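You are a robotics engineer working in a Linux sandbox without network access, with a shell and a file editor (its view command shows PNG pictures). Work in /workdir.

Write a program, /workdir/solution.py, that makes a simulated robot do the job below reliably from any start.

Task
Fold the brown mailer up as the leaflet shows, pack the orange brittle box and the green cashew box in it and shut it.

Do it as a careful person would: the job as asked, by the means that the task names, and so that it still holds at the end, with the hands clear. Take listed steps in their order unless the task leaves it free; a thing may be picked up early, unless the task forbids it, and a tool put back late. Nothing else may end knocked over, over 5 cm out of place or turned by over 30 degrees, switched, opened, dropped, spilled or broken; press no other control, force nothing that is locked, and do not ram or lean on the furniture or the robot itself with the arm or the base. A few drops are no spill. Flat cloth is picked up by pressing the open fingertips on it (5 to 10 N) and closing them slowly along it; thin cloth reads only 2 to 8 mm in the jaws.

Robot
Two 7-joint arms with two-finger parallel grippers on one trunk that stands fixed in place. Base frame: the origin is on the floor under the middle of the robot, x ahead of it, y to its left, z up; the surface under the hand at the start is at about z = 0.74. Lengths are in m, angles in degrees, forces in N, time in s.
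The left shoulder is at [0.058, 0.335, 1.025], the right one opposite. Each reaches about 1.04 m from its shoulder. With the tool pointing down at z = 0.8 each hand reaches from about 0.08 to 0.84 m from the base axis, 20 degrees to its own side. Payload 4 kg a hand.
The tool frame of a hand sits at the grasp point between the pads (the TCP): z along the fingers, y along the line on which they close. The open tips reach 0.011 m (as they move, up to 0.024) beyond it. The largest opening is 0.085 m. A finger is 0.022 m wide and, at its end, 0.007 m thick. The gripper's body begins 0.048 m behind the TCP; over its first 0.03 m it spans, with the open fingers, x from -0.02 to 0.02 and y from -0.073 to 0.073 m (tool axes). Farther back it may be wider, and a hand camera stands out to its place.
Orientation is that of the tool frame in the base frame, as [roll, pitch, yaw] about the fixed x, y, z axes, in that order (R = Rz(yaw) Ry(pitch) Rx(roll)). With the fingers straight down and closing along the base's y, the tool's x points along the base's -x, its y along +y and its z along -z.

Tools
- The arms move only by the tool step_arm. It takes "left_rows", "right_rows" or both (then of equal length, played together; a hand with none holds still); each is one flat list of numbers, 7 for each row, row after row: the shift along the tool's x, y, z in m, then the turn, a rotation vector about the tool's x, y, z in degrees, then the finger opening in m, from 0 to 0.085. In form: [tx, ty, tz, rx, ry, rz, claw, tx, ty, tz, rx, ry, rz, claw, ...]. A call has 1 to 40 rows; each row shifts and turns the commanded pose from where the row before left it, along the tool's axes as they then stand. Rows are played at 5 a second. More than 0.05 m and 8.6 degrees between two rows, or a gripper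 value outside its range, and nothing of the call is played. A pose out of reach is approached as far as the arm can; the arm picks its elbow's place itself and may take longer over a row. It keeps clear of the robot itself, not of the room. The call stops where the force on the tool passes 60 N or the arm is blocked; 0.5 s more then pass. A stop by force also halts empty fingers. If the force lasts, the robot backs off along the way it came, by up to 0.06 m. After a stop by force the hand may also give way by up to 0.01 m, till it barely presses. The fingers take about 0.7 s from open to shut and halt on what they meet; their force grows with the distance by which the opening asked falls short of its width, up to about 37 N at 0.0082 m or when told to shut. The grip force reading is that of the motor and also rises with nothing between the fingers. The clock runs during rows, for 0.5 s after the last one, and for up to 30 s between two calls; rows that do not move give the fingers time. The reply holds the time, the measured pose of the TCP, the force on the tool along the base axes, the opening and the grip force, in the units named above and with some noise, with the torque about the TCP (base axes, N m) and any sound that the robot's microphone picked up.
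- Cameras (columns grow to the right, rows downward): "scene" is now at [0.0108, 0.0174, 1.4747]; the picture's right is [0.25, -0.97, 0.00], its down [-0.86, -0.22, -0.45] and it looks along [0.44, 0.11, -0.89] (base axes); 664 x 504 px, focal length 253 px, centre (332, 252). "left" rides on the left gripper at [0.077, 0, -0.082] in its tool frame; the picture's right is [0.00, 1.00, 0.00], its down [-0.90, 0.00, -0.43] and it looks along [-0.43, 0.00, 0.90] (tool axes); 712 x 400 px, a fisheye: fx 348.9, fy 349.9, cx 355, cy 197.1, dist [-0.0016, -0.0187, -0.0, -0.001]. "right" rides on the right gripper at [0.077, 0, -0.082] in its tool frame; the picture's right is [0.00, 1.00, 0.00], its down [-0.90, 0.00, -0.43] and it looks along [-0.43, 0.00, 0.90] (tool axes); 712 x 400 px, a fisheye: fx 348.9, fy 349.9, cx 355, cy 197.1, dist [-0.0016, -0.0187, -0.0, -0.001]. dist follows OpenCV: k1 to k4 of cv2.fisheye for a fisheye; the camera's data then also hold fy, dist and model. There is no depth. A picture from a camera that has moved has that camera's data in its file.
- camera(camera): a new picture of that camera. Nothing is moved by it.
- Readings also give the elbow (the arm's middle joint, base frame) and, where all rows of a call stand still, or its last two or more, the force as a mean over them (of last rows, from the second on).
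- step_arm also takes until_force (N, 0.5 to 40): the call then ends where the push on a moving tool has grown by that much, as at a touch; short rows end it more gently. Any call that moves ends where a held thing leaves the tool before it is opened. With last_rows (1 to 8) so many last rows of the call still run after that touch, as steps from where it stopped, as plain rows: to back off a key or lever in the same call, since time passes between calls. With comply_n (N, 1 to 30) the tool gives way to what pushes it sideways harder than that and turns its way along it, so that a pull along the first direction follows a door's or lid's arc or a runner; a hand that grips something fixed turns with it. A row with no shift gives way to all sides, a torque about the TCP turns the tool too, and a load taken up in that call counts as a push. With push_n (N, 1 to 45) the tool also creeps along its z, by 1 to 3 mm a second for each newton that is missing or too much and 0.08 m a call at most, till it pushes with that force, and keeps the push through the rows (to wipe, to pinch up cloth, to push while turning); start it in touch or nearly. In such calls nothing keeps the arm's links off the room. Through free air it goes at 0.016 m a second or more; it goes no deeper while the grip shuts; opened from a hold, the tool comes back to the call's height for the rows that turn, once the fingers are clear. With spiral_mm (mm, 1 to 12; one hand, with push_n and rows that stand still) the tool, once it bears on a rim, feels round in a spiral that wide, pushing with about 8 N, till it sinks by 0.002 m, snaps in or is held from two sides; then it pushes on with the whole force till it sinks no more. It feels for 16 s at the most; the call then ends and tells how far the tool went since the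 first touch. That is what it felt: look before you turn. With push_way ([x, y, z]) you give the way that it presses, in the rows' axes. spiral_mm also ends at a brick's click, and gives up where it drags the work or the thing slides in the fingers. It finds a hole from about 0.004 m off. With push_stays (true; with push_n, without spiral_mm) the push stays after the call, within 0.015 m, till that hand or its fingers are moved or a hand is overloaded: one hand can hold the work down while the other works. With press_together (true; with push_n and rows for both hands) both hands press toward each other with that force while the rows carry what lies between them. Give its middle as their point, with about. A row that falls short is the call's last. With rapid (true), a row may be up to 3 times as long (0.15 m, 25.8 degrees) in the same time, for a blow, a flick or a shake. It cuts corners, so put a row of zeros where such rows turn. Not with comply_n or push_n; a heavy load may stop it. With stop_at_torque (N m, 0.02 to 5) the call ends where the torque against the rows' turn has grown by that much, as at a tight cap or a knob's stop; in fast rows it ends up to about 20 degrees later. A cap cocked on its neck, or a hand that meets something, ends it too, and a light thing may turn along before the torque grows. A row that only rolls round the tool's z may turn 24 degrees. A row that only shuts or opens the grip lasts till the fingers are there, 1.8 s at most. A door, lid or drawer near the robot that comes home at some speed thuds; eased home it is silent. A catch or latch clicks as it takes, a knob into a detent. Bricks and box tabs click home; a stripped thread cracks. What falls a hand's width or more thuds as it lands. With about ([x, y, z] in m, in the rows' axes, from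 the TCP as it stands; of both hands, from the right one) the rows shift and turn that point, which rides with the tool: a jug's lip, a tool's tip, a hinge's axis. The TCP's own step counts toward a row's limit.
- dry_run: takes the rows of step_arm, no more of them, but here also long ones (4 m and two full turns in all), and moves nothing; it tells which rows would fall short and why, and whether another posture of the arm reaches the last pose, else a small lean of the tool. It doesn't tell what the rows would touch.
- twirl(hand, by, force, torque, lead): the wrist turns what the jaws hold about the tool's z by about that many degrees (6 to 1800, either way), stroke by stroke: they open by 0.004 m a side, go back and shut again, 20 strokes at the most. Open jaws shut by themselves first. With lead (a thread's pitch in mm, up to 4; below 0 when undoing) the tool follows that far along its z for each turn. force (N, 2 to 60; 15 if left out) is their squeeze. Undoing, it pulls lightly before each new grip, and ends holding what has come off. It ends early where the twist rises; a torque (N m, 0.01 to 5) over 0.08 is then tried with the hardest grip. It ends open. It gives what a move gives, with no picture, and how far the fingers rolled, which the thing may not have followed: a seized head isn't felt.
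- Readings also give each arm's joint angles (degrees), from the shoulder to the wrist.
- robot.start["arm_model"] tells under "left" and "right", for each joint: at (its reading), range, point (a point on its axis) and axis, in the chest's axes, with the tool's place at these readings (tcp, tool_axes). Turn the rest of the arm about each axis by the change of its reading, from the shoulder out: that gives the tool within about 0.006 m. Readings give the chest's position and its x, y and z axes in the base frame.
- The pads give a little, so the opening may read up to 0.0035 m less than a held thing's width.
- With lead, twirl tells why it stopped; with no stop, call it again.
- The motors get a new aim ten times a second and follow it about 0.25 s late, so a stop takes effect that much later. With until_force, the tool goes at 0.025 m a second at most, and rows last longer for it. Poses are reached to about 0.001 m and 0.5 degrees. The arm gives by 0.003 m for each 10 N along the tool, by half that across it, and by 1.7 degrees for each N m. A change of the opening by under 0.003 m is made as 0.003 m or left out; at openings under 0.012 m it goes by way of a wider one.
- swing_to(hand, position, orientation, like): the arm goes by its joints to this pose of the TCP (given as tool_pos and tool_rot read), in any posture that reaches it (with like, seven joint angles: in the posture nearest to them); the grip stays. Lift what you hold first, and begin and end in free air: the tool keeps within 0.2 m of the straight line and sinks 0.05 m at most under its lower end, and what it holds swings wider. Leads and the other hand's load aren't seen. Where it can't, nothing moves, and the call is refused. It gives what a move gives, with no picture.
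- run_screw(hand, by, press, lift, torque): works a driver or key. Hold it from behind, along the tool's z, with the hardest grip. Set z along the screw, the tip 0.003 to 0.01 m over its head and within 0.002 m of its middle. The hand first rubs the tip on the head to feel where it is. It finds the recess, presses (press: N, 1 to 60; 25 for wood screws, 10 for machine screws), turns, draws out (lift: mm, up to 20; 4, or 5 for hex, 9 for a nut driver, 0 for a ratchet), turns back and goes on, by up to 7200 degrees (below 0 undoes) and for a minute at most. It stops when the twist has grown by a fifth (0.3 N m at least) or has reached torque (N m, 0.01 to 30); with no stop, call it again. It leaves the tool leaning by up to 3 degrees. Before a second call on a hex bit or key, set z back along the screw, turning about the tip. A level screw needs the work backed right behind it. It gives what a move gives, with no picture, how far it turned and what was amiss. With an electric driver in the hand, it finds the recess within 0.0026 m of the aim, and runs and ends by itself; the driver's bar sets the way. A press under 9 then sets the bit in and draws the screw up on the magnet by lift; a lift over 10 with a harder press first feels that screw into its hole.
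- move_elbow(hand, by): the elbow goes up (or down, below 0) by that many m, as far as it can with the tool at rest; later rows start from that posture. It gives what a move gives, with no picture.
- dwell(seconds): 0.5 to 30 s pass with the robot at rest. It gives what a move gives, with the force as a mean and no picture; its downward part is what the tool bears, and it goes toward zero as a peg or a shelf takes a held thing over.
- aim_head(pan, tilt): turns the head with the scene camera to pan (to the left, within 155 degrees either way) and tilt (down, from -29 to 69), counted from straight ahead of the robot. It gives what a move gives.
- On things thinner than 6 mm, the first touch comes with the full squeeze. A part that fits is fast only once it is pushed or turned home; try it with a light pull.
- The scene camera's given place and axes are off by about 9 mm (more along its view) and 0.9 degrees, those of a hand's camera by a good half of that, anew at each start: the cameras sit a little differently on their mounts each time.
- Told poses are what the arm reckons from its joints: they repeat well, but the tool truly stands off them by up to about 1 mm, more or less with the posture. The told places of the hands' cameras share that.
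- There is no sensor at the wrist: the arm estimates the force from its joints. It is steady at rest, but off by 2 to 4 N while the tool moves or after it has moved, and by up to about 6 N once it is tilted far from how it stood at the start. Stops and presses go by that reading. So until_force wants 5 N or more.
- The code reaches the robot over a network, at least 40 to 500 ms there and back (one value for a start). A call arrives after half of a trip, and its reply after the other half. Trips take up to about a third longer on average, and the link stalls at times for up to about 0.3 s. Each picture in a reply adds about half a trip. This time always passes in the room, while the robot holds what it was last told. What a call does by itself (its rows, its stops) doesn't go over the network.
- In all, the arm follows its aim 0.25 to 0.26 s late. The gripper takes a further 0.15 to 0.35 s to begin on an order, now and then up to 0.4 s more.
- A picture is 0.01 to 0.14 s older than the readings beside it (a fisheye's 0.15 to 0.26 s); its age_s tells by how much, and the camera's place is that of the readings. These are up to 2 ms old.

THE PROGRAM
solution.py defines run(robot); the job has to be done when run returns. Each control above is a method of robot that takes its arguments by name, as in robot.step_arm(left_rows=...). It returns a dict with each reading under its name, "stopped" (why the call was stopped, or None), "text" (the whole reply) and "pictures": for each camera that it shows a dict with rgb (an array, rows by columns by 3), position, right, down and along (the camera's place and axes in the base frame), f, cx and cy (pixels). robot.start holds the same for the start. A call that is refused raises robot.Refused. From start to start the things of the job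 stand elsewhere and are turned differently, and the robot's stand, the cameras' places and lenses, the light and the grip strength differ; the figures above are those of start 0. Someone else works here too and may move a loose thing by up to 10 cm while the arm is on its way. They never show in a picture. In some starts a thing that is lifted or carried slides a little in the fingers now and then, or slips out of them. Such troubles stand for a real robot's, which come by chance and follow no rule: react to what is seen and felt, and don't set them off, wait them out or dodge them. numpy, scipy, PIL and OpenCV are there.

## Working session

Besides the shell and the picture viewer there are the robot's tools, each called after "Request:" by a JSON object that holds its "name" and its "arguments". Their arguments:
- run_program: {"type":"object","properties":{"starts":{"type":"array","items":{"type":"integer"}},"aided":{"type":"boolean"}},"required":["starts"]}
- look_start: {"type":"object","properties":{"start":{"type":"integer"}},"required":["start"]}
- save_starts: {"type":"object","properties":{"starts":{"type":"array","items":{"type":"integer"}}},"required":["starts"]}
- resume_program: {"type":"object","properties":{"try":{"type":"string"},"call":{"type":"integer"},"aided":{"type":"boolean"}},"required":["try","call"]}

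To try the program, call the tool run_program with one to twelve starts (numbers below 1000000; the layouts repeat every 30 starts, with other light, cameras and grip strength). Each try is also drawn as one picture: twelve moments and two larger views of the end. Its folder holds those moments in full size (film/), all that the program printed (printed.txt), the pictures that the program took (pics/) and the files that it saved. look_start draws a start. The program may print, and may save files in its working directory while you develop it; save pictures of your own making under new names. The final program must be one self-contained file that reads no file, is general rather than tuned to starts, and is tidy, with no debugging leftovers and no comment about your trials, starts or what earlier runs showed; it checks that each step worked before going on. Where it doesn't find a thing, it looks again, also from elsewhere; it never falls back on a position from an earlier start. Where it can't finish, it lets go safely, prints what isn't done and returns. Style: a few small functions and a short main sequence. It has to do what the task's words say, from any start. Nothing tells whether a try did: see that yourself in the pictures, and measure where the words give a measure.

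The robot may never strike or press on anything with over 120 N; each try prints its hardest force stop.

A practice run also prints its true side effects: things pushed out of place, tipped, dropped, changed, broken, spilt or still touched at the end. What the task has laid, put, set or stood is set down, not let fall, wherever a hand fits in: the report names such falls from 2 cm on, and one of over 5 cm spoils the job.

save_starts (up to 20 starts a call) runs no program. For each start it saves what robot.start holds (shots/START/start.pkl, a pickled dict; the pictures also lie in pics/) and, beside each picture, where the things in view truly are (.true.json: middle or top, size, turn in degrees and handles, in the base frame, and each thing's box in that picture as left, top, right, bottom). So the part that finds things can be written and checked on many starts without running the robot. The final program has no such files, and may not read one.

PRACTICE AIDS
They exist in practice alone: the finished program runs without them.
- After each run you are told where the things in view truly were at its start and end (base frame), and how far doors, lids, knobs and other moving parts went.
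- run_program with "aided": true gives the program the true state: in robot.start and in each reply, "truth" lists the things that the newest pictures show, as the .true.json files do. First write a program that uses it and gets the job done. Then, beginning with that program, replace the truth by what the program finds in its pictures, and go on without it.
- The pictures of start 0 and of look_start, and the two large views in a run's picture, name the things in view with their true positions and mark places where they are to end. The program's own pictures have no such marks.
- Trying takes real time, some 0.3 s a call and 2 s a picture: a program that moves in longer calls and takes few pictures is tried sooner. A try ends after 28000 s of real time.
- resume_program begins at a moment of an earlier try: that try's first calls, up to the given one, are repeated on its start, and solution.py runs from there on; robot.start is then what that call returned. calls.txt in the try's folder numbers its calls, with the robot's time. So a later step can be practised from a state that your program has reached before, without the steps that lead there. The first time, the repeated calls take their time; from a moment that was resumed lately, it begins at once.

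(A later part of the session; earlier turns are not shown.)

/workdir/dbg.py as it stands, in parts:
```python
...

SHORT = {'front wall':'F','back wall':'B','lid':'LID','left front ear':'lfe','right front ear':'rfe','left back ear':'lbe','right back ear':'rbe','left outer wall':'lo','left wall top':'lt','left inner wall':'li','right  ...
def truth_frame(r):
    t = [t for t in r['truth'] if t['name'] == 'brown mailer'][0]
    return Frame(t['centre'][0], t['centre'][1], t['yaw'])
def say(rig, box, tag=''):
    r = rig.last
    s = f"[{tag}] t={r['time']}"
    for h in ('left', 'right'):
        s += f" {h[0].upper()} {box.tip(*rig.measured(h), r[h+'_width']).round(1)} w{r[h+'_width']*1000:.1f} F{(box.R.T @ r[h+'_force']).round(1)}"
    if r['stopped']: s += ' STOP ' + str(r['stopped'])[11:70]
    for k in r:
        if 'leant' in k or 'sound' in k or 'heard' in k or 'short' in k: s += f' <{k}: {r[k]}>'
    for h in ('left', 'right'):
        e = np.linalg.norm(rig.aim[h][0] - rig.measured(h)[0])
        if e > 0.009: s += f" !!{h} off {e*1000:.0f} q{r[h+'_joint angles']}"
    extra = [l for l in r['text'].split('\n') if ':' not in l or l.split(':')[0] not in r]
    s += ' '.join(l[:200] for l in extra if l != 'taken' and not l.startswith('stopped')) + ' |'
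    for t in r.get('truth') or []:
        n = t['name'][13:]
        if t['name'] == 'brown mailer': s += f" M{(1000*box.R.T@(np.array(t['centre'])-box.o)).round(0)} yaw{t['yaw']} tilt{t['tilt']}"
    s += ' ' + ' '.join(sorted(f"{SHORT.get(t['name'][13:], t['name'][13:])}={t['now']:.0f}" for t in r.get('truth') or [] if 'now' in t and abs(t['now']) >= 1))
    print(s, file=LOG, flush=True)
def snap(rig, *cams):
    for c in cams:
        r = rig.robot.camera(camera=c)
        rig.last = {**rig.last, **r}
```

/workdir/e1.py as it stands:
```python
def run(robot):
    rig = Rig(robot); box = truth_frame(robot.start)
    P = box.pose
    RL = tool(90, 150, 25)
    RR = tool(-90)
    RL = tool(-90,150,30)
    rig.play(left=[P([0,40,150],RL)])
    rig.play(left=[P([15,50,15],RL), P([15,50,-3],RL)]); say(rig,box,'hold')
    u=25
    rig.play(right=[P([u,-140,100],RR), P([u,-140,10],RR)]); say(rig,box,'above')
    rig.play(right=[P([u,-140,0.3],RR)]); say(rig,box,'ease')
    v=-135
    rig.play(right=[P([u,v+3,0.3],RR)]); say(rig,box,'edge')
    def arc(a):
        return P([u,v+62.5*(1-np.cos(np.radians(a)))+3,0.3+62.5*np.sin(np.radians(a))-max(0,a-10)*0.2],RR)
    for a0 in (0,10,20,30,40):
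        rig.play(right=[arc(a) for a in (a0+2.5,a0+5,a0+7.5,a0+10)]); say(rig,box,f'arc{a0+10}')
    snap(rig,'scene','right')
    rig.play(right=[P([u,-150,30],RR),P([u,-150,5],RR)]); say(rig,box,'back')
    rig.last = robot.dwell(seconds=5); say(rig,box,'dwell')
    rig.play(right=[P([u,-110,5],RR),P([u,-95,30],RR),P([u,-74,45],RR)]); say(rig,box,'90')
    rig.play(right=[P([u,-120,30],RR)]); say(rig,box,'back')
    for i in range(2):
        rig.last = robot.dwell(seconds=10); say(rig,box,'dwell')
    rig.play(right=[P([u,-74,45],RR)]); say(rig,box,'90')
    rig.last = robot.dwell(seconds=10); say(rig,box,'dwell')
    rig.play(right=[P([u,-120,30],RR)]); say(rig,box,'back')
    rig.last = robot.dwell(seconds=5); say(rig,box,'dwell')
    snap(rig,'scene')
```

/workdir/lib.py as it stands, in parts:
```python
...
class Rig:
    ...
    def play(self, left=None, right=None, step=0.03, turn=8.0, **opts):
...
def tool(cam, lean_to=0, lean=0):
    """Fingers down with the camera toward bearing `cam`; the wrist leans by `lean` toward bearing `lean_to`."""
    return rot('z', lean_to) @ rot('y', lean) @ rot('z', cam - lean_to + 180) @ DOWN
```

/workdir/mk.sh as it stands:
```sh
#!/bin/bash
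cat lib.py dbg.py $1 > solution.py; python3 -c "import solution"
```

```bash
cd /workdir; cat $(ls -d runs/* | tail -1)/log.txt
```

```text
[hold] t=5.0 L [17.4 51.6  6.1] w0.0 F[-2.6 -0.4 16.3] R [103.8  -1.1 226.4] w85.1 F[0.  0.2 0.1] !!left off 9 q[9.8, 74.8, -55.3, 61.2, 27.9, 54.3, 129.5] | M[0. 0. 2.] yaw-85.0 tilt0 
[above] t=8.3 L [17.4 51.7  6. ] w0.0 F[-2.3 -0.1 15.8] R [  25.4 -139.5   10.2] w0.0 F[-1.2  0.2 -0.7] !!left off 9 q[9.7, 74.8, -55.3, 61.3, 27.9, 54.2, 129.4] | M[0. 0. 2.] yaw-85.0 tilt0 
[ease] t=9.1 L [17.5 51.7  6. ] w0.0 F[-2.3 -0.2 15.8] R [  25.  -139.4    0.2] w0.0 F[-1.7 -1.  -0.5] !!left off 9 q[9.7, 74.8, -55.3, 61.3, 27.9, 54.2, 129.4] | M[0. 0. 2.] yaw-85.0 tilt0 
[edge] t=9.9 L [17.4 52.7  6.1] w0.0 F[-1.7  1.9 15.2] R [  26.2 -134.9    0.4] w0.0 F[-0.6 -6.   1.6] !!left off 10 q[9.7, 74.8, -55.3, 61.3, 27.9, 54.1, 129.5] | M[1. 1. 2.] yaw-84.0 tilt0 
[arc10] t=11.3 L [17.5 53.7  6. ] w0.0 F[-0.8  2.8 14.7] R [  26.2 -133.7   10.4] w0.0 F[-0.4 -4.9 -1.2] !!left off 10 q[9.7, 74.7, -55.3, 61.3, 28.0, 54.0, 129.4] | M[1. 2. 5.] yaw-85.0 tilt3 B=3
[arc20] t=12.7 L [17.6 54.1  6.1] w0.0 F[-0.5  3.6 14.5] R [  26.2 -132.5   18.3] w0.0 F[ 0.1 -6.1 -0.7] !!left off 10 q[9.7, 74.7, -55.3, 61.2, 28.0, 53.9, 129.5] | M[1. 3. 7.] yaw-85.0 tilt5 B=5 F=2
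[arc30] t=14.2 L [17.5 56.1  6.2] w0.0 F[-0.3  5.5 13.1] R [  26.1 -129.3   26.4] w0.0 F[ -0.7 -10.7  -0.7] !!left off 11 q[9.6, 74.7, -55.2, 61.2, 28.1, 53.8, 129.5] | M[0. 5. 9.] yaw-85.0 tilt7 B=7 F=3
[arc40] t=15.7 L [16.8 59.6  6.4] w0.0 F[ 1.8  8.4 13.2] R [  26.1 -124.6   33.1] w0.0 F[  0.8 -12.9   1.3] !!left off 13 q[9.5, 74.6, -55.1, 61.1, 28.2, 53.6, 129.4] | M[-0.  9. 10.] yaw-84.0 tilt8 B=8 F=5 lo=1 ro=1
[arc50] t=17.0 L [16.1 60.9  6.9] w0.0 F[ 0.4  8.9 13. ] R [  26.9 -118.2   38.8] w0.0 F[  0.5 -15.6   0.6] !!left off 14 q[9.5, 74.5, -55.0, 61.2, 28.2, 53.5, 129.4] | M[ 0. 14. 11.] yaw-84.0 tilt9 B=9 F=8 lo=2 ro=2
[back] t=18.5 L [16.5 57.4  6.3] w0.0 F[-1.4  6.6 14. ] R [  25.3 -149.6    4.7] w0.0 F[-0.4  0.2  0.1] !!left off 12 q[9.6, 74.6, -55.1, 61.2, 28.1, 53.8, 129.4] | M[-0. 10.  1.] yaw-84.0 tilt0 
[dwell] t=24.1 L [16.5 57.2  6.3] w0.0 F[-1.4  6.3 14. ] R [  25.2 -149.4    5.2] w0.0 F[-0.6  0.4  0.3] !!left off 12 q[9.6, 74.6, -55.1, 61.2, 28.1, 53.8, 129.4] | M[-0. 10.  1.] yaw-84.0 tilt0 
[90] t=26.2 L [16.5 57.1  6.3] w0.0 F[-1.4  6.1 14. ] R [ 25.5 -73.9  45.3] w0.0 F[-0.3 -0.8 -0.7] !!left off 12 q[9.6, 74.6, -55.1, 61.2, 28.1, 53.8, 129.4] | M[-0. 10.  1.] yaw-84.0 tilt0 
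[back] t=27.2 L [16.5 57.1  6.4] w0.0 F[-1.3  6.2 14.1] R [  25.1 -119.8   30.5] w0.0 F[ 0.3  0.9 -0.6] !!left off 12 q[9.6, 74.6, -55.2, 61.2, 28.1, 53.8, 129.4] | M[-0. 10.  1.] yaw-84.0 tilt0 
[dwell] t=37.8 L [16.7 56.5  6.2] w0.0 F[-1.4  5.6 14.1] R [  25.2 -120.1   30.1] w0.0 F[-0.5  0.5 -0.5] !!left off 11 q[9.6, 74.6, -55.2, 61.3, 28.1, 53.8, 129.4] | M[ 1. 10.  1.] yaw-84.0 tilt0 
[dwell] t=48.4 L [16.8 56.2  6.2] w0.0 F[-1.2  5.3 14.4] R [  25.2 -120.1   30.1] w0.0 F[-0.4  0.4 -0.4] !!left off 11 q[9.6, 74.6, -55.2, 61.3, 28.1, 53.8, 129.4] | M[ 1. 10.  1.] yaw-84.0 tilt0 
[90] t=49.4 L [16.8 56.1  6.2] w0.0 F[-1.3  5.  14.5] R [ 25.3 -74.2  44.6] w0.0 F[-0.7 -0.1  0. ] !!left off 11 q[9.6, 74.6, -55.2, 61.3, 28.1, 53.8, 129.4] | M[ 1. 10.  1.] yaw-84.0 tilt0 
[dwell] t=60.0 L [17.2 56.   6.3] w0.0 F[-1.1  5.  14.5] R [ 25.4 -74.2  44.7] w0.0 F[-0.8 -0.8  0.1] !!left off 11 q[9.6, 74.7, -55.2, 61.3, 28.1, 53.8, 129.4] | M[ 1. 10.  1.] yaw-84.0 tilt0 
[back] t=61.1 L [17.2 56.   6.3] w0.0 F[-1.1  5.  14.4] R [  25.7 -120.1   30.1] w0.0 F[-0.7  1.8 -0.2] !!left off 11 q[9.6, 74.7, -55.2, 61.3, 28.1, 53.8, 129.4] | M[ 1. 10.  1.] yaw-84.0 tilt0 
[dwell] t=66.7 L [17.2 55.8  6.3] w0.0 F[-1.1  4.8 14.5] R [  25.4 -120.1   29.8] w0.0 F[-1.2  1.6 -0.2] !!left off 11 q[9.6, 74.7, -55.2, 61.3, 28.1, 53.8, 129.4] | M[1. 9. 1.] yaw-84.0 tilt0 
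```

```bash
cd /workdir
python3 - <<'E'
s=open('/workdir/e1.py').read()
s=s.replace("RL = tool(-90,150,30)","RL = tool(-90,170,30)").replace("15,50,","-15,-40,").replace("[0,40,150]","[-15,-40,150]")
s=s.replace("u=25\n","u=35\n").replace("RR = tool(-90)","RR = tool(-90,0,0)")
s=s.replace("0.3+62.5*np.sin(np.radians(a))-max(0,a-10)*0.2","0.3+62.5*np.sin(np.radians(a))")
open('/workdir/e1.py','w').write(s)
s=open('/workdir/dbg.py').read()
s=s.replace("e > 0.009","e > 0.015")
open('/workdir/dbg.py','w').write(s)
E
./mk.sh e1.py
```

```text
(no output)
```

Request:
{"name": "run_program", "arguments": {"starts": [2], "aided": true}}

```text
start 2: the program ran to its end; ended at 67 s after 23 calls; force stops 0; side effects: order box is still touched; picture: runs/009_start2/film.png
truly, at the start (base frame, m): brown mailer middle [0.482, -0.13, 0.741], turned -85.0 degrees; orange brittle box middle [0.53, 0.176, 0.749], turned -7.0 degrees; brown mailer inside top [0.486, -0.13, 0.743], turned -85.0 degrees; green cashew box middle [0.421, 0.306, 0.75], turned -1.0 degrees; brown mailer right outer wall middle [0.494, -0.264, 0.741], turned to 0.0 degrees (shut 90.0, open 0.0); brown mailer right wall top middle [0.497, -0.299, 0.741], turned to 0.0 degrees (shut 90.0, open 0.0); brown mailer right front ear middle [0.402, -0.265, 0.741], turned to -0.0 degrees (shut 90.0, open 0.0); brown mailer right back ear middle [0.585, -0.248, 0.741], turned to 0.0 degrees (shut 90.0, open 0.0); brown mailer right inner wall middle [0.5, -0.333, 0.741], turned to 0.0 degrees (shut 90.0, open 0.0); brown mailer front wall middle [0.389, -0.139, 0.741], turned to 0.0 degrees (shut 90.0, open 0.0); brown mailer back wall middle [0.574, -0.121, 0.741], turned to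 -0.0 degrees (shut 90.0, open 0.0); leaflet middle [0.728, 0.278, 0.873], turned -92.0 degrees; brown mailer right lid wing middle [0.677, -0.228, 0.741], turned to 0.0 degrees (shut 90.0, open 0.0); brown mailer left inner wall middle [0.463, 0.073, 0.741], turned to 0.0 degrees (shut 90.0, open 0.0); brown mailer lid middle [0.665, -0.113, 0.741], turned to -0.0 degrees (shut 90.0, open 0.0); brown mailer left wall top middle [0.466, 0.039, 0.741], turned to 0.0 degrees (shut 90.0, open 0.0)
truly, at the end (base frame, m): brown mailer middle [0.484, -0.131, 0.741], turned -84.0 degrees; orange brittle box middle [0.53, 0.176, 0.749], turned -7.0 degrees; brown mailer inside top [0.488, -0.13, 0.743], turned -84.0 degrees; green cashew box middle [0.421, 0.306, 0.75], turned -1.0 degrees; brown mailer front wall middle [0.392, -0.14, 0.742], turned to 1.1 degrees (shut 90.0, open 0.0); brown mailer right front ear middle [0.406, -0.267, 0.742], turned to 0.0 degrees (shut 90.0, open 0.0); brown mailer left front ear middle [0.38, -0.013, 0.742], turned to 0.0 degrees (shut 90.0, open 0.0); brown mailer left outer wall middle [0.47, 0.004, 0.742], turned to 0.0 degrees (shut 90.0, open 0.0); brown mailer back wall middle [0.577, -0.121, 0.741], turned to -0.0 degrees (shut 90.0, open 0.0); brown mailer left wall top middle [0.467, 0.038, 0.742], turned to -0.0 degrees (shut 90.0, open 0.0); brown mailer right outer wall middle [0.498, -0.265, 0.741], turned to 0.0 degrees (shut 90.0, open 0.0); brown mailer left back ear middle [0.562, 0.005, 0.742], turned to 0.0 degrees (shut 90.0, open 0.0); brown mailer left inner wall middle [0.463, 0.072, 0.742], turned to -0.0 degrees (shut 90.0, open 0.0); brown mailer right wall top middle [0.502, -0.3, 0.742], turned to -0.0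 degrees (shut 90.0, open 0.0); brown mailer right back ear middle [0.588, -0.248, 0.742], turned to 0.0 degrees (shut 90.0, open 0.0); brown mailer right inner wall middle [0.505, -0.334, 0.742], turned to -0.0 degrees (shut 90.0, open 0.0)
truly, parts that move: brown mailer right outer wall turns from 90 (shut) to 0 (open) degrees: 0 at the start, 0 to 0 on the way, 0 at the end; brown mailer right wall top turns from 90 (shut) to 0 (open) degrees: 0 at the start, 0 to 0 on the way, -0 at the end; brown mailer right front ear turns from 90 (shut) to 0 (open) degrees: -0 at the start, -0 to -0 on the way, 0 at the end; brown mailer right back ear turns from 90 (shut) to 0 (open) degrees: 0 at the start, 0 to 0 on the way, 0 at the end; brown mailer right inner wall turns from 90 (shut) to 0 (open) degrees: 0 at the start, 0 to 0 on the way, -0 at the end; brown mailer front wall turns from 90 (shut) to 0 (open) degrees: 0 at the start, 0 to 1.2 on the way, 1.1 at the end; brown mailer back wall turns from 90 (shut) to 0 (open) degrees: -0 at the start, -0 to -0 on the way, -0 at the end; brown mailer right lid wing turns from 90 (shut) to 0 (open) degrees: 0 at the start, 0 to 0 on the way, 0 at the end
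```

```bash
cd /workdir; cat $(ls -d runs/* | tail -1)/log.txt
```

```text
[hold] t=4.9 L [-13.3 -39.8   4.5] w0.0 F[-3.5 -0.5 16.7] R [103.8  -1.  226.3] w85.1 F[ 0.5  0.4 -0.6] | M[0. 0. 1.] yaw-85.0 tilt0 
[above] t=8.2 L [-13.2 -39.8   4.5] w0.0 F[-3.3 -0.8 17.1] R [  35.  -139.7    9.6] w0.0 F[-0.4 -0.3 -0.3] | M[0. 0. 1.] yaw-85.0 tilt0 
[ease] t=9.0 L [-13.1 -39.8   4.5] w0.0 F[-3.4 -0.9 17.3] R [  35.5 -140.3    0.3] w0.0 F[-0.6 -1.2 -0.6] | M[0. 0. 1.] yaw-85.0 tilt0 
[edge] t=9.8 L [-13.2 -38.6   4.5] w0.0 F[-2.8  1.2 16.6] R [  36.1 -134.3   -0. ] w0.0 F[-0.5 -5.3  2.9] | M[0. 1. 1.] yaw-84.0 tilt0 
[arc10] t=11.3 L [-12.9 -38.2   4.5] w0.0 F[-3.2  1.3 16. ] R [  35.6 -130.6   11.2] w0.0 F[-0.8  0.2 -0.7] | M[0. 2. 1.] yaw-84.0 tilt0 F=1
[arc20] t=12.7 L [-12.9 -38.2   4.5] w0.0 F[-3.2  1.2 16.2] R [  35.2 -127.5   21.8] w0.0 F[0.3 0.4 0.2] | M[0. 2. 1.] yaw-84.0 tilt0 F=1
[arc30] t=15.1 L [-12.8 -38.2   4.5] w0.0 F[-3.1  1.4 16. ] R [  35.4 -123.6   31.4] w0.0 F[ 0.3 -0.  -2. ] | M[0. 2. 1.] yaw-84.0 tilt0 F=1
[arc40] t=16.4 L [-12.8 -38.2   4.5] w0.0 F[-2.8  1.4 15.9] R [  34.7 -117.1   40.4] w0.0 F[-0.6 -1.  -1.6] | M[0. 2. 1.] yaw-84.0 tilt0 F=1
[arc50] t=17.8 L [-12.8 -38.2   4.5] w0.0 F[-3.2  1.4 16.1] R [  35.1 -109.6   48.5] w0.0 F[-0.4 -0.2 -0.7] | M[0. 2. 1.] yaw-84.0 tilt0 F=1
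[back] t=19.4 L [-12.8 -38.2   4.5] w0.0 F[-3.1  1.4 16.1] R [  35.4 -150.8    4.4] w0.0 F[-1.3  0.2 -0.1] | M[0. 2. 1.] yaw-84.0 tilt0 F=1
[dwell] t=25.0 L [-12.7 -38.1   4.5] w0.0 F[-2.8  1.4 15.9] R [  35.4 -150.6    4.6] w0.0 F[-1.2  0.2 -0.1] | M[0. 2. 1.] yaw-84.0 tilt0 F=1
[90] t=26.4 L [-12.7 -38.1   4.5] w0.0 F[-2.7  1.4 15.7] R [ 34.8 -74.4  45.1] w0.0 F[-0.7 -0.  -1.7] | M[0. 2. 1.] yaw-84.0 tilt0 F=1
[back] t=27.6 L [-12.7 -38.1   4.5] w0.0 F[-3.   1.5 16.2] R [  35.6 -120.2   30.2] w0.0 F[-1.2  0.1 -1. ] | M[0. 2. 1.] yaw-84.0 tilt0 F=1
[dwell] t=38.1 L [-12.6 -38.1   4.5] w0.0 F[-2.7  1.3 15.8] R [  35.5 -120.2   30. ] w0.0 F[-1.2  0.  -0.8] | M[1. 2. 1.] yaw-84.0 tilt0 F=1
[dwell] t=48.7 L [-12.3 -38.1   4.6] w0.0 F[-2.4  1.5 15.9] R [  35.5 -120.2   30. ] w0.0 F[-1.2  0.  -0.7] | M[1. 2. 1.] yaw-84.0 tilt0 F=1
[90] t=49.7 L [-12.3 -38.1   4.6] w0.0 F[-2.7  1.3 16.1] R [ 35.2 -74.7  44.8] w0.0 F[-1.8 -0.3  0.5] | M[1. 2. 1.] yaw-84.0 tilt0 F=1
[dwell] t=60.3 L [-12.2 -38.    4.6] w0.0 F[-2.2  1.5 15.8] R [ 35.4 -74.8  44.9] w0.0 F[-1.7 -0.2  0.3] | M[1. 2. 1.] yaw-84.0 tilt0 F=1
[back] t=61.3 L [-12.2 -38.    4.6] w0.0 F[-2.2  1.7 15.7] R [  35.1 -120.    30.5] w0.0 F[-1.3  1.3 -0.8] | M[1. 2. 1.] yaw-84.0 tilt0 F=1
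[dwell] t=66.9 L [-12.2 -38.    4.6] w0.0 F[-2.2  1.6 15.9] R [  35.2 -119.9   30.3] w0.0 F[-1.4  1.2 -0.9] | M[1. 2. 1.] yaw-84.0 tilt0 F=1
```

```bash
cd /workdir; python3 - <<'E'
s=open('/workdir/e1.py').read()
s=s.replace("-15,-40,-3]","-15,-40,-6]").replace("v+3,","v+7,").replace("(a)))+3,","(a)))+7-a/20,").replace("u=35","u=25")
s=s.replace("for a0 in (0,10,20,30,40):","for a0 in (0,10,20,30,40,50):")
s+='''    rig.play(left=[P([-15,-40,15],RL),P([-40,30,15],RL),P([-40,30,-3],RL)]); say(rig,box,'hold')
    for v,z in ((-64,45),(-54,40),(-44,35)):
        rig.play(right=[P([u,-74,45],RR),P([u,v,z],RR)]); say(rig,box,'over')
        rig.play(right=[P([u,-120,30],RR)]); say(rig,box,'back')
'''
open('/workdir/e1.py','w').write(s)
E
./mk.sh e1.py
```

```text
(no output)
```

Request:
{"name": "run_program", "arguments": {"starts": [2], "aided": true}}

```text
start 2: the program ran to its end; ended at 77 s after 31 calls; force stops 0; side effects: order box is still touched; picture: runs/010_start2/film.png
truly, at the start (base frame, m): brown mailer middle [0.482, -0.13, 0.741], turned -85.0 degrees; orange brittle box middle [0.53, 0.176, 0.749], turned -7.0 degrees; brown mailer inside top [0.486, -0.13, 0.743], turned -85.0 degrees; green cashew box middle [0.421, 0.306, 0.75], turned -1.0 degrees; brown mailer right outer wall middle [0.494, -0.264, 0.741], turned to 0.0 degrees (shut 90.0, open 0.0); brown mailer right wall top middle [0.497, -0.299, 0.741], turned to 0.0 degrees (shut 90.0, open 0.0); brown mailer right front ear middle [0.402, -0.265, 0.741], turned to -0.0 degrees (shut 90.0, open 0.0); brown mailer right back ear middle [0.585, -0.248, 0.741], turned to 0.0 degrees (shut 90.0, open 0.0); brown mailer right inner wall middle [0.5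, -0.333, 0.741], turned to 0.0 degrees (shut 90.0, open 0.0); brown mailer front wall middle [0.389, -0.139, 0.741], turned to 0.0 degrees (shut 90.0, open 0.0); brown mailer back wall middle [0.574, -0.121, 0.741], turned to -0.0 degrees (shut 90.0, open 0.0); leaflet middle [0.728, 0.278, 0.873], turned -92.0 degrees; brown mailer right lid wing middle [0.677, -0.228, 0.741], turned to 0.0 degrees (shut 90.0, open 0.0); brown mailer left inner wall middle [0.463, 0.073, 0.741], turned to 0.0 degrees (shut 90.0, open 0.0); brown mailer lid middle [0.665, -0.113, 0.741], turned to -0.0 degrees (shut 90.0, open 0.0); brown mailer left wall top middle [0.466, 0.039, 0.741], turned to 0.0 degrees (shut 90.0, open 0.0)
truly, at the end (base frame, m): brown mailer middle [0.485, -0.13, 0.741], turned -84.0 degrees; orange brittle box middle [0.53, 0.176, 0.749], turned -7.0 degrees; brown mailer inside top [0.489, -0.13, 0.743], turned -84.0 degrees; green cashew box middle [0.421, 0.306, 0.75], turned -1.0 degrees; brown mailer front wall middle [0.393, -0.14, 0.742], turned to 0.6 degrees (shut 90.0, open 0.0); brown mailer back wall middle [0.578, -0.12, 0.741], turned to 0.0 degrees (shut 90.0, open 0.0); brown mailer left outer wall middle [0.471, 0.004, 0.742], turned to 0.0 degrees (shut 90.0, open 0.0); brown mailer left back ear middle [0.563, 0.006, 0.742], turned to 0.0 degrees (shut 90.0, open 0.0); brown mailer right front ear middle [0.408, -0.267, 0.742], turned to 0.0 degrees (shut 90.0, open 0.0); brown mailer left wall top middle [0.467, 0.039, 0.742], turned to -0.0 degrees (shut 90.0, open 0.0); brown mailer left front ear middle [0.38, -0.014, 0.742], turned to 0.0 degrees (shut 90.0, open 0.0); brown mailer left inner wall middle [0.463, 0.073, 0.742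], turned to -0.0 degrees (shut 90.0, open 0.0); brown mailer lid middle [0.668, -0.11, 0.742], turned to 0.0 degrees (shut 90.0, open 0.0); brown mailer left lid wing middle [0.657, 0.004, 0.742], turned to 0.0 degrees (shut 90.0, open 0.0); brown mailer right outer wall middle [0.5, -0.265, 0.742], turned to 0.0 degrees (shut 90.0, open 0.0); brown mailer right back ear middle [0.59, -0.247, 0.742], turned to 0.0 degrees (shut 90.0, open 0.0)
truly, parts that move: brown mailer right outer wall turns from 90 (shut) to 0 (open) degrees: 0 at the start, 0 to 0.1 on the way, 0 at the end; brown mailer right wall top turns from 90 (shut) to 0 (open) degrees: 0 at the start, 0 to 0 on the way, -0 at the end; brown mailer right front ear turns from 90 (shut) to 0 (open) degrees: -0 at the start, -0 to -0 on the way, 0 at the end; brown mailer right back ear turns from 90 (shut) to 0 (open) degrees: 0 at the start, 0 to 0 on the way, 0 at the end; brown mailer right inner wall turns from 90 (shut) to 0 (open) degrees: 0 at the start, 0 to 0 on the way, -0 at the end; brown mailer front wall turns from 90 (shut) to 0 (open) degrees: 0 at the start, 0 to 0.6 on the way, 0.6 at the end; brown mailer back wall turns from 90 (shut) to 0 (open) degrees: -0 at the start, -0 to -0 on the way, 0 at the end; brown mailer right lid wing turns from 90 (shut) to 0 (open) degrees: 0 at the start, 0 to 0 on the way, 0 at the end
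```

```bash
cd /workdir; cat $(ls -d runs/* | tail -1)/log.txt
```

```text
[hold] t=4.8 L [-13.4 -40.3   4.4] w0.0 F[-5.2 -1.4 22.3] R [103.7  -1.1 226.4] w85.1 F[ 0.   0.3 -0.6] | M[0. 0. 1.] yaw-85.0 tilt0 
[above] t=8.1 L [-13.3 -40.3   4.4] w0.0 F[-4.7 -1.2 21.9] R [  24.8 -139.2    9.7] w0.0 F[ 0.3 -0.2 -0.1] | M[0. 0. 1.] yaw-85.0 tilt0 
[ease] t=8.9 L [-13.2 -40.2   4.4] w0.0 F[-4.9 -1.3 22.1] R [  25.3 -139.8    0.3] w0.0 F[-1.  -1.2 -0.9] | M[0. 0. 1.] yaw-85.0 tilt0 
[edge] t=9.7 L [-12.6 -37.9   4.4] w0.0 F[-3.2  1.1 20. ] R [  27.1 -132.4    0.3] w0.0 F[ 0.9 -8.1  2.2] | M[0. 3. 1.] yaw-84.0 tilt0 
[arc10] t=11.1 L [-12.4 -37.6   4.4] w0.0 F[-2.9  1.2 19.6] R [  26.2 -127.    10.7] w0.0 F[-0.9 -0.3  0. ] | M[1. 4. 1.] yaw-84.0 tilt0 
[arc20] t=13.2 L [-12.4 -37.6   4.4] w0.0 F[-2.8  1.1 19.8] R [  25.2 -125.4   20.8] w0.0 F[0.3 0.5 0.6] | M[1. 4. 1.] yaw-84.0 tilt0 
[arc30] t=14.6 L [-12.4 -37.6   4.4] w0.0 F[-2.8  1.1 19.8] R [  25.  -121.2   31.4] w0.0 F[-0.4 -0.1 -1.1] | M[1. 4. 1.] yaw-84.0 tilt0 
[arc40] t=16.0 L [-12.4 -37.6   4.4] w0.0 F[-2.9  1.3 19.9] R [  24.9 -115.3   40.3] w0.0 F[-0.1 -0.6 -0.4] | M[1. 4. 1.] yaw-84.0 tilt0 
[arc50] t=17.4 L [-12.3 -37.6   4.4] w0.0 F[-2.8  1.2 19.9] R [  25.3 -108.2   47.6] w0.0 F[-0.3 -1.3 -0.7] | M[1. 4. 1.] yaw-84.0 tilt0 
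[arc60] t=18.8 L [-12.3 -37.6   4.4] w0.0 F[-2.8  1.2 19.9] R [ 25.4 -99.2  53.8] w0.0 F[-1.1 -0.5 -0.1] | M[1. 4. 1.] yaw-84.0 tilt0 
[back] t=21.0 L [-12.3 -37.6   4.4] w0.0 F[-2.7  1.2 19.8] R [  25.2 -149.2    4.9] w0.0 F[-1.1 -0.2 -0.4] | M[1. 4. 1.] yaw-84.0 tilt0 
[dwell] t=26.6 L [-12.2 -37.6   4.4] w0.0 F[-2.7  1.2 19.8] R [  25.2 -149.3    4.7] w0.0 F[-1.1 -0.2 -0.5] | M[1. 4. 1.] yaw-84.0 tilt0 
[90] t=28.0 L [-12.2 -37.6   4.4] w0.0 F[-2.4  1.3 19.6] R [ 24.9 -73.7  45.3] w0.0 F[ 0.5  0.4 -0.2] | M[1. 4. 1.] yaw-84.0 tilt0 
[back] t=29.0 L [-12.2 -37.6   4.4] w0.0 F[-2.5  1.4 19.6] R [  25.4 -119.4   30.1] w0.0 F[ 0.1 -0.8 -0.1] | M[1. 4. 1.] yaw-84.0 tilt0 
[dwell] t=39.6 L [-12.1 -37.6   4.5] w0.0 F[-2.3  1.2 19.6] R [  25.2 -119.4   30.2] w0.0 F[-0.3 -0.8 -0.2] | M[1. 4. 1.] yaw-84.0 tilt0 
[dwell] t=50.1 L [-12.  -37.6   4.5] w0.0 F[-2.2  1.2 19.7] R [  25.2 -119.4   30.2] w0.0 F[-0.3 -0.9 -0.1] | M[1. 4. 1.] yaw-84.0 tilt0 
[90] t=51.3 L [-12.  -37.6   4.5] w0.0 F[-2.   1.2 19.5] R [ 25.5 -73.   45. ] w0.0 F[-0.1  0.1 -0.1] | M[1. 4. 1.] yaw-84.0 tilt0 
[dwell] t=61.9 L [-12.1 -37.7   4.6] w0.0 F[-1.9  1.2 19.7] R [ 25.4 -73.1  45.1] w0.0 F[-0.1  0.1 -0.2] | M[1. 4. 1.] yaw-84.0 tilt0 
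[back] t=62.8 L [-12.1 -37.7   4.5] w0.0 F[-2.   1.5 19.7] R [  25.  -119.    30.2] w0.0 F[-0.4  0.7  0.1] | M[1. 4. 1.] yaw-84.0 tilt0 
[dwell] t=68.4 L [-12.  -37.7   4.6] w0.0 F[-1.8  1.3 19.7] R [  25.1 -118.7   29.9] w0.0 F[-0.6  0.9 -0.2] | M[1. 4. 1.] yaw-84.0 tilt0 
[hold] t=70.2 L [-39.   30.3   4.7] w0.0 F[-3.  -1.7 16.2] R [  25.  -118.6   30. ] w0.0 F[-0.3  1.  -0.4] | M[0. 3. 1.] yaw-84.0 tilt0 
[over] t=71.3 L [-39.   30.4   4.7] w0.0 F[-3.  -1.8 16. ] R [ 25.3 -63.7  45.3] w0.0 F[-0.3  0.   0.5] | M[0. 3. 1.] yaw-84.0 tilt0 
[back] t=72.3 L [-38.9  30.4   4.7] w0.0 F[-2.5 -1.4 15.5] R [  25.3 -119.    29.8] w0.0 F[0.1 1.1 0.3] | M[0. 3. 1.] yaw-84.0 tilt0 
[over] t=73.7 L [-38.9  30.5   4.7] w0.0 F[-2.7 -1.8 15.7] R [ 25.5 -53.2  39.7] w0.0 F[-0.7 -0.9 -0.6] | M[0. 3. 1.] yaw-84.0 tilt0 
[back] t=74.9 L [-38.9  30.5   4.7] w0.0 F[-2.6 -1.6 15.8] R [  25.5 -119.6   30.1] w0.0 F[-0.2 -0.3 -0.2] | M[0. 3. 1.] yaw-84.0 tilt0 
[over] t=76.3 L [-38.8  30.5   4.7] w0.0 F[-2.4 -1.6 15.5] R [ 25.6 -43.6  34.6] w0.0 F[-0.2 -0.2 -0.6] | M[0. 3. 1.] yaw-84.0 tilt0 
[back] t=77.5 L [-38.8  30.5   4.7] w0.0 F[-2.5 -1.3 15.7] R [  25.2 -119.2   30.3] w0.0 F[-0.7  0.9 -0.9] | M[0. 3. 1.] yaw-84.0 tilt0 
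```

```bash
cd /workdir
cat > e1.py <<'E'

def run(robot):
    rig = Rig(robot); box = truth_frame(robot.start)
    P = box.pose
    RL = tool(-90,180,30)
    rig.play(left=[P([70,0,150],RL), P([70,0,15],RL), P([70,0,-6],RL)]); say(rig,box,'hold')
    w=0.06
    def A(u,z,lean): return P([u,0,z],tool(-90,0,lean),w,-1)
    rig.play(right=[A(245,100,6),A(245,10,6),A(245,0.8,6)]); say(rig,box,'above')
    rig.play(right=[A(231,0.8,6)]); say(rig,box,'edge')
    def arc(a): return A(103.3+(132-4)*np.cos(np.radians(a)),0.8+132*np.sin(np.radians(a)),6+a*1.5)
    for a0 in (0,5,10,15):
        rig.play(right=[arc(a) for a in (a0+1.25,a0+2.5,a0+3.75,a0+5)]); say(rig,box,f'arc{a0+5}')
    rig.play(right=[A(205,40,45)]); say(rig,box,'under')
    snap(rig,'scene')
    rig.play(right=[A(260,40,45),A(260,100,0)]); say(rig,box,'out')
    rig.play(left=[P([70,0,50],RL), P([-80,0,50],RL), P([-80,0,-6],RL)]); say(rig,box,'hold')
    box = truth_frame(rig.last); P=box.pose
    rig.play(right=[P([50,-80,150],tool(b),0.085) for b in (-90,-180,-270,-360)]); say(rig,box,'turned')
    # tool(0): y axis toward -v
    def B(v,z,lean,w): return P([50,v,z],tool(0,90,lean),w,-1)
    rig.play(right=[B(-43,20,0,0.085),B(-43,-6,0,0.085)]); say(rig,box,'press')
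    rig.play(right=[B(-46,-6,0,0.076)]*3); say(rig,box,'squeeze')
    snap(rig,'right')
    for a in (10,20,30,40,50):
        path=[]
        for t in (a-7.5,a-5,a-2.5,a):
            d=np.array([15.5+62.5*np.cos(np.radians(t)),62.5*np.sin(np.radians(t))])
            path.append(B(-46,-6,np.degrees(np.arctan2(d[1],d[0])),np.hypot(*d)/1000-0.002))
        rig.play(right=path); say(rig,box,f'arc{a}')
    snap(rig,'scene')
    p,R,w=rig.aim['right']
    rig.play(right=[(p,R,0.085),(p+[0,0,.08],R,0.085)]); say(rig,box,'off')
E
./mk.sh e1.py; python3 -c "
from lib import *
print(tool(-90).round(2)[:,1], tool(0).round(2)[:,1])"
```

```text
[-1.  0.  0.] [-0. -1.  0.]
```

Request:
{"name": "run_program", "arguments": {"starts": [2], "aided": true}}

```text
start 2: the program ran to its end; ended at 41 s after 23 calls; force stops 0; side effects: order box is still touched; picture: runs/011_start2/film.png
truly, at the start (base frame, m): brown mailer middle [0.482, -0.13, 0.741], turned -85.0 degrees; orange brittle box middle [0.53, 0.176, 0.749], turned -7.0 degrees; brown mailer inside top [0.486, -0.13, 0.743], turned -85.0 degrees; green cashew box middle [0.421, 0.306, 0.75], turned -1.0 degrees; brown mailer right outer wall middle [0.494, -0.264, 0.741], turned to 0.0 degrees (shut 90.0, open 0.0); brown mailer right wall top middle [0.497, -0.299, 0.741], turned to 0.0 degrees (shut 90.0, open 0.0); brown mailer right front ear middle [0.402, -0.265, 0.741], turned to -0.0 degrees (shut 90.0, open 0.0); brown mailer right back ear middle [0.585, -0.248, 0.741], turned to 0.0 degrees (shut 90.0, open 0.0); brown mailer right inner wall middle [0.5, -0.333, 0.741], turned to 0.0 degrees (shut 90.0, open 0.0); brown mailer front wall middle [0.389, -0.139,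 0.741], turned to 0.0 degrees (shut 90.0, open 0.0); brown mailer back wall middle [0.574, -0.121, 0.741], turned to -0.0 degrees (shut 90.0, open 0.0); leaflet middle [0.728, 0.278, 0.873], turned -92.0 degrees; brown mailer right lid wing middle [0.677, -0.228, 0.741], turned to 0.0 degrees (shut 90.0, open 0.0); brown mailer left inner wall middle [0.463, 0.073, 0.741], turned to 0.0 degrees (shut 90.0, open 0.0); brown mailer lid middle [0.665, -0.113, 0.741], turned to -0.0 degrees (shut 90.0, open 0.0); brown mailer left wall top middle [0.466, 0.039, 0.741], turned to 0.0 degrees (shut 90.0, open 0.0)
truly, at the end (base frame, m): brown mailer middle [0.483, -0.131, 0.741], turned -84.0 degrees; orange brittle box middle [0.53, 0.176, 0.749], turned -7.0 degrees; brown mailer inside top [0.487, -0.131, 0.743], turned -84.0 degrees; green cashew box middle [0.421, 0.306, 0.75], turned -1.0 degrees; brown mailer left outer wall middle [0.47, 0.003, 0.742], turned to 0.2 degrees (shut 90.0, open 0.0); brown mailer left wall top middle [0.467, 0.038, 0.742], turned to -0.0 degrees (shut 90.0, open 0.0); brown mailer left back ear middle [0.562, 0.005, 0.742], turned to 0.1 degrees (shut 90.0, open 0.0); brown mailer left front ear middle [0.38, -0.014, 0.744], turned to 0.0 degrees (shut 90.0, open 0.0); brown mailer left inner wall middle [0.463, 0.072, 0.742], turned to -0.0 degrees (shut 90.0, open 0.0); brown mailer front wall middle [0.391, -0.141, 0.744], turned to 4.7 degrees (shut 90.0, open 0.0); brown mailer back wall middle [0.576, -0.122, 0.741], turned to 0.0 degrees (shut 90.0, open 0.0); brown mailer right front ear middle [0.405, -0.267, 0.744], turned to 0.0 degrees (shut 90.0, open 0.0); brown mailer right outer wall middle [0.497, -0.266, 0.742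], turned to 0.2 degrees (shut 90.0, open 0.0); brown mailer right wall top middle [0.5, -0.3, 0.742], turned to 0.2 degrees (shut 90.0, open 0.0); brown mailer left lid wing middle [0.656, 0.002, 0.742], turned to 0.0 degrees (shut 90.0, open 0.0); brown mailer right inner wall middle [0.504, -0.335, 0.742], turned to 0.4 degrees (shut 90.0, open 0.0)
truly, parts that move: brown mailer right outer wall turns from 90 (shut) to 0 (open) degrees: 0 at the start, 0 to 8.4 on the way, 0.2 at the end; brown mailer right wall top turns from 90 (shut) to 0 (open) degrees: 0 at the start, 0 to 7.2 on the way, 0.2 at the end; brown mailer right front ear turns from 90 (shut) to 0 (open) degrees: -0 at the start, -0 to -0 on the way, 0 at the end; brown mailer right back ear turns from 90 (shut) to 0 (open) degrees: 0 at the start, 0 to 0 on the way, 0 at the end; brown mailer right inner wall turns from 90 (shut) to 0 (open) degrees: 0 at the start, 0 to 6.6 on the way, 0.4 at the end; brown mailer front wall turns from 90 (shut) to 0 (open) degrees: 0 at the start, 0 to 18.8 on the way, 4.7 at the end; brown mailer back wall turns from 90 (shut) to 0 (open) degrees: -0 at the start, -0 to -0 on the way, 0 at the end; brown mailer right lid wing turns from 90 (shut) to 0 (open) degrees: 0 at the start, 0 to 0 on the way, 0 at the end
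```

```bash
cd /workdir; cat $(ls -d runs/* | tail -1)/log.txt
```

```text
[hold] t=4.6 L [72.1  0.8  4.3] w0.0 F[-4.6  0.7 16.2] R [103.8  -1.1 226.3] w85.1 F[ 0.3  0.4 -0.8] | M[ 1. -0.  1.] yaw-85.0 tilt0 
[above] t=7.2 L [72.1  0.8  4.3] w0.0 F[-4.6  0.6 16.1] R [214.9  -0.6   3.9] w59.6 F[-0.2  0.5 -0.4] | M[ 1. -0.  1.] yaw-85.0 tilt0 
[edge] t=8.0 L [72.2  0.8  4.3] w0.0 F[-5.   0.7 16.2] R [204.4  -0.    4.2] w60.3 F[5.1 0.5 0.6] | M[ 1. -0.  1.] yaw-85.0 tilt0 
[arc5] t=9.4 L [72.2  0.9  4.3] w0.0 F[-4.3  0.8 16. ] R [ 2.042e+02 -1.000e-01  1.970e+01] w59.9 F[ 3.1  0.2 -1. ] | M[ 1. -0.  1.] yaw-85.0 tilt0 ri=2 ro=3 rt=3
[arc10] t=10.8 L [72.2  0.9  4.3] w0.0 F[-4.8  0.7 16.4] R [ 2.03e+02 -2.00e-01  3.54e+01] w59.9 F[ 1.3  1.6 -1.2] | M[ 1. -0.  1.] yaw-85.0 tilt0 ri=5 ro=6 rt=5
[arc15] t=12.1 L [72.2  0.9  4.3] w0.0 F[-4.6  0.7 16.2] R [ 2.019e+02 -2.000e-01  4.930e+01] w59.9 F[ 1.6  0.9 -0.9] | M[ 1. -0.  1.] yaw-85.0 tilt0 ri=7 ro=8 rt=7
[arc20] t=13.5 L [72.2  0.9  4.3] w0.0 F[-5.6  0.4 18. ] R [199.7  -0.   63.6] w59.6 F[-1.6  0.3 -1.5] | M[ 1. -0.  1.] yaw-85.0 tilt0 
[under] t=14.6 L [72.2  0.9  4.3] w0.0 F[-4.5  1.  17. ] R [184.6  -0.3  61.6] w59.6 F[-1.8 -0.5 -1.5] | M[ 1. -0.  1.] yaw-85.0 tilt0 
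[out] t=16.9 L [72.3  0.9  4.3] w0.0 F[-3.4  1.3 15.9] R [230.5  -0.7  99.7] w59.6 F[-0.8 -0.7 -1.4] | M[ 1. -0.  1.] yaw-85.0 tilt0 
[hold] t=19.3 L [-79.4   0.3   3.9] w0.0 F[-4.2 -1.5 22.2] R [230.1  -0.9  99.8] w59.6 F[-1.5 -0.2 -1.6] | M[ 1. -0.  1.] yaw-85.0 tilt0 
[turned] t=29.1 L [-80.1   0.7   3.9] w0.0 F[-3.8 -1.3 22.5] R [ 49.4 -79.8 150.4] w85.1 F[ 0.2 -0.4  0. ] | M[0. 0. 1.] yaw-85.0 tilt0 
[press] t=30.9 L [-80.    0.8   3.9] w0.0 F[-3.4 -0.9 21.7] R [ 49.  -82.1   1.3] w86.6 F[-0.4  1.1 13.5] | M[0. 0. 1.] yaw-85.0 tilt0 
[squeeze] t=32.0 L [-80.    0.8   3.9] w0.0 F[-3.4 -0.7 21.8] R [ 49.1 -84.2   1.7] w79.9 F[-0.5 -4.6 16.6] | M[0. 0. 1.] yaw-85.0 tilt0 
[arc10] t=33.6 L [-80.    0.8   3.9] w0.0 F[-3.  -0.6 21.3] R [ 49.2 -84.    7.3] w79.2 F[-0.7 -5.7 16.4] | M[0. 0. 1.] yaw-85.0 tilt0 F=11
[arc20] t=35.5 L [-80.    0.9   3.9] w0.0 F[-3.2 -0.6 21.6] R [ 49.2 -83.3  11.1] w78.8 F[-1.  -7.2 16.5] | M[0. 0. 1.] yaw-85.0 tilt0 F=19
[arc30] t=36.9 L [-79.6   1.6   3.8] w0.0 F[-3.2 -1.  20.2] R [ 49.7 -80.1   9.9] w75.9 F[-0.6 -1.3  3.6] | M[0. 1. 1.] yaw-84.0 tilt0 F=5
[arc40] t=38.2 L [-79.6   1.6   3.9] w0.0 F[-3.3 -0.9 20.3] R [ 49.5 -76.4  14.5] w75.9 F[-0.8 -0.7  2.8] | M[0. 1. 1.] yaw-84.0 tilt0 F=5
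[arc50] t=39.6 L [-79.5   1.7   3.9] w0.0 F[-3.1 -0.7 20. ] R [ 49.6 -72.9  18.3] w74.0 F[-1.4 -2.2  5.8] | M[0. 1. 1.] yaw-84.0 tilt0 F=5
[off] t=41.4 L [-79.5   1.7   3.9] w0.0 F[-3.2 -0.7 20.2] R [ 49.7 -69.9 100.9] w85.1 F[-0.3  1.2  0.8] | M[0. 1. 1.] yaw-84.0 tilt0 F=5
```

```bash
cd /workdir
python3 - <<'E'
s=open('/workdir/dbg.py').read()
s=s.replace("SHORT =","np.set_printoptions(suppress=True)\nSHORT =").replace("'right lid wing':'rw'","'right lid wing':'rw','tuck flap':'T'")
open('/workdir/dbg.py','w').write(s)
E
cat > e1.py <<'E'

def run(robot):
    rig = Rig(robot); box = truth_frame(robot.start)
    P = box.pose
    RL = tool(-90,150,35)
    rig.play(left=[P([0,-35,150],RL), P([0,-35,15],RL), P([0,-35,-6],RL)]); say(rig,box,'hold')
    rig.play(right=[P([130,-80,200],tool(b),0.04) for b in (-90,-180,-270,-360)], turn=8.5)
    u=25
    def A(v,z,lean): return P([u,v,z],tool(0,-90,lean),0.04,1)
    rig.play(right=[A(-134,100,6),A(-134,10,6),A(-134,0.8,6)]); say(rig,box,'above')
    rig.play(right=[A(-118,0.8,6)]); say(rig,box,'edge')
    def arc(a): return A(-61.5-(62.5-6)*np.cos(np.radians(a)),0.8+60*np.sin(np.radians(a)),6)
    for a0 in (0,15,30):
        rig.play(right=[arc(a) for a in (a0+5,a0+10,a0+15)]); say(rig,box,f'arc{a0+15}')
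    snap(rig,'scene')
    rig.play(right=[A(-135,35,6),A(-150,35,6)]); say(rig,box,'off')
    rig.play(left=[P([0,-35,15],RL),P([-30,10,15],RL), P([-30,10,-6],RL)]); say(rig,box,'hold')
    RR=tool(0,-90,30)
    u=50
    rig.play(right=[P([u,-160,60],RR),P([u,-160,10],RR)])
    rig.play(right=[P([u,-125,10],RR)]);  say(rig,box,'under')
    def push(a): 
        c,s=np.cos(np.radians(a)),np.sin(np.radians(a))
        return P([u,-61.5-45*c-8*s,1.4+45*s-8*c],RR)
    for a in (60,90,105,120):
        rig.play(right=[push(t) for t in range(30,a+1,15)]); say(rig,box,f'push{a}')
        rig.play(right=[push(t) for t in range(a,29,-15)]); say(rig,box,f'off')
    for i in range(2):
        rig.last = robot.dwell(seconds=20); say(rig,box,'dwell')
    snap(rig,'scene')
E
./mk.sh e1.py
```

```text
(no output)
```

Request:
{"name": "run_program", "arguments": {"starts": [2], "aided": true}}

```text
start 2: the program ran to its end; ended at 79 s after 23 calls; force stops 0; side effects: order box is still touched; picture: runs/012_start2/film.png
truly, at the start (base frame, m): brown mailer middle [0.482, -0.13, 0.741], turned -85.0 degrees; orange brittle box middle [0.53, 0.176, 0.749], turned -7.0 degrees; brown mailer inside top [0.486, -0.13, 0.743], turned -85.0 degrees; green cashew box middle [0.421, 0.306, 0.75], turned -1.0 degrees; brown mailer right outer wall middle [0.494, -0.264, 0.741], turned to 0.0 degrees (shut 90.0, open 0.0); brown mailer right wall top middle [0.497, -0.299, 0.741], turned to 0.0 degrees (shut 90.0, open 0.0); brown mailer right front ear middle [0.402, -0.265, 0.741], turned to -0.0 degrees (shut 90.0, open 0.0); brown mailer right back ear middle [0.585, -0.248, 0.741], turned to 0.0 degrees (shut 90.0, open 0.0); brown mailer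 right inner wall middle [0.5, -0.333, 0.741], turned to 0.0 degrees (shut 90.0, open 0.0); brown mailer front wall middle [0.389, -0.139, 0.741], turned to 0.0 degrees (shut 90.0, open 0.0); brown mailer back wall middle [0.574, -0.121, 0.741], turned to -0.0 degrees (shut 90.0, open 0.0); leaflet middle [0.728, 0.278, 0.873], turned -92.0 degrees; brown mailer right lid wing middle [0.677, -0.228, 0.741], turned to 0.0 degrees (shut 90.0, open 0.0); brown mailer left inner wall middle [0.463, 0.073, 0.741], turned to 0.0 degrees (shut 90.0, open 0.0); brown mailer lid middle [0.665, -0.113, 0.741], turned to -0.0 degrees (shut 90.0, open 0.0); brown mailer left wall top middle [0.466, 0.039, 0.741], turned to 0.0 degrees (shut 90.0, open 0.0)
truly, at the end (base frame, m): brown mailer middle [0.483, -0.132, 0.741], turned -85.0 degrees; orange brittle box middle [0.53, 0.176, 0.749], turned -7.0 degrees; brown mailer inside top [0.487, -0.131, 0.743], turned -85.0 degrees; green cashew box middle [0.421, 0.306, 0.75], turned -1.0 degrees; brown mailer front wall middle [0.39, -0.14, 0.742], turned to 0.0 degrees (shut 90.0, open 0.0); brown mailer back wall middle [0.575, -0.123, 0.741], turned to 0.0 degrees (shut 90.0, open 0.0); brown mailer left outer wall middle [0.47, 0.003, 0.742], turned to 0.0 degrees (shut 90.0, open 0.0); brown mailer right front ear middle [0.403, -0.267, 0.742], turned to 0.0 degrees (shut 90.0, open 0.0); brown mailer left back ear middle [0.562, 0.004, 0.742], turned to 0.0 degrees (shut 90.0, open 0.0); brown mailer left wall top middle [0.467, 0.037, 0.742], turned to -0.0 degrees (shut 90.0, open 0.0); brown mailer left front ear middle [0.38, -0.013, 0.742], turned to 0.0 degrees (shut 90.0, open 0.0); brown mailer right outer wall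 middle [0.495, -0.266, 0.742], turned to 0.0 degrees (shut 90.0, open 0.0); brown mailer left inner wall middle [0.464, 0.072, 0.742], turned to -0.0 degrees (shut 90.0, open 0.0); brown mailer lid middle [0.666, -0.115, 0.742], turned to -0.0 degrees (shut 90.0, open 0.0); brown mailer right wall top middle [0.498, -0.301, 0.742], turned to 0.0 degrees (shut 90.0, open 0.0); brown mailer left lid wing middle [0.657, 0.0, 0.742], turned to 0.0 degrees (shut 90.0, open 0.0)
truly, parts that move: brown mailer right outer wall turns from 90 (shut) to 0 (open) degrees: 0 at the start, 0 to 0.1 on the way, 0 at the end; brown mailer right wall top turns from 90 (shut) to 0 (open) degrees: 0 at the start, 0 to 0 on the way, 0 at the end; brown mailer right front ear turns from 90 (shut) to 0 (open) degrees: -0 at the start, -0 to -0 on the way, 0 at the end; brown mailer right back ear turns from 90 (shut) to 0 (open) degrees: 0 at the start, 0 to 0 on the way, 0 at the end; brown mailer right inner wall turns from 90 (shut) to 0 (open) degrees: 0 at the start, 0 to 0 on the way, -0 at the end; brown mailer front wall turns from 90 (shut) to 0 (open) degrees: 0 at the start, 0 to 0 on the way, 0 at the end; brown mailer back wall turns from 90 (shut) to 0 (open) degrees: -0 at the start, -0 to -0 on the way, 0 at the end; brown mailer right lid wing turns from 90 (shut) to 0 (open) degrees: 0 at the start, 0 to 0 on the way, 0 at the end
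```

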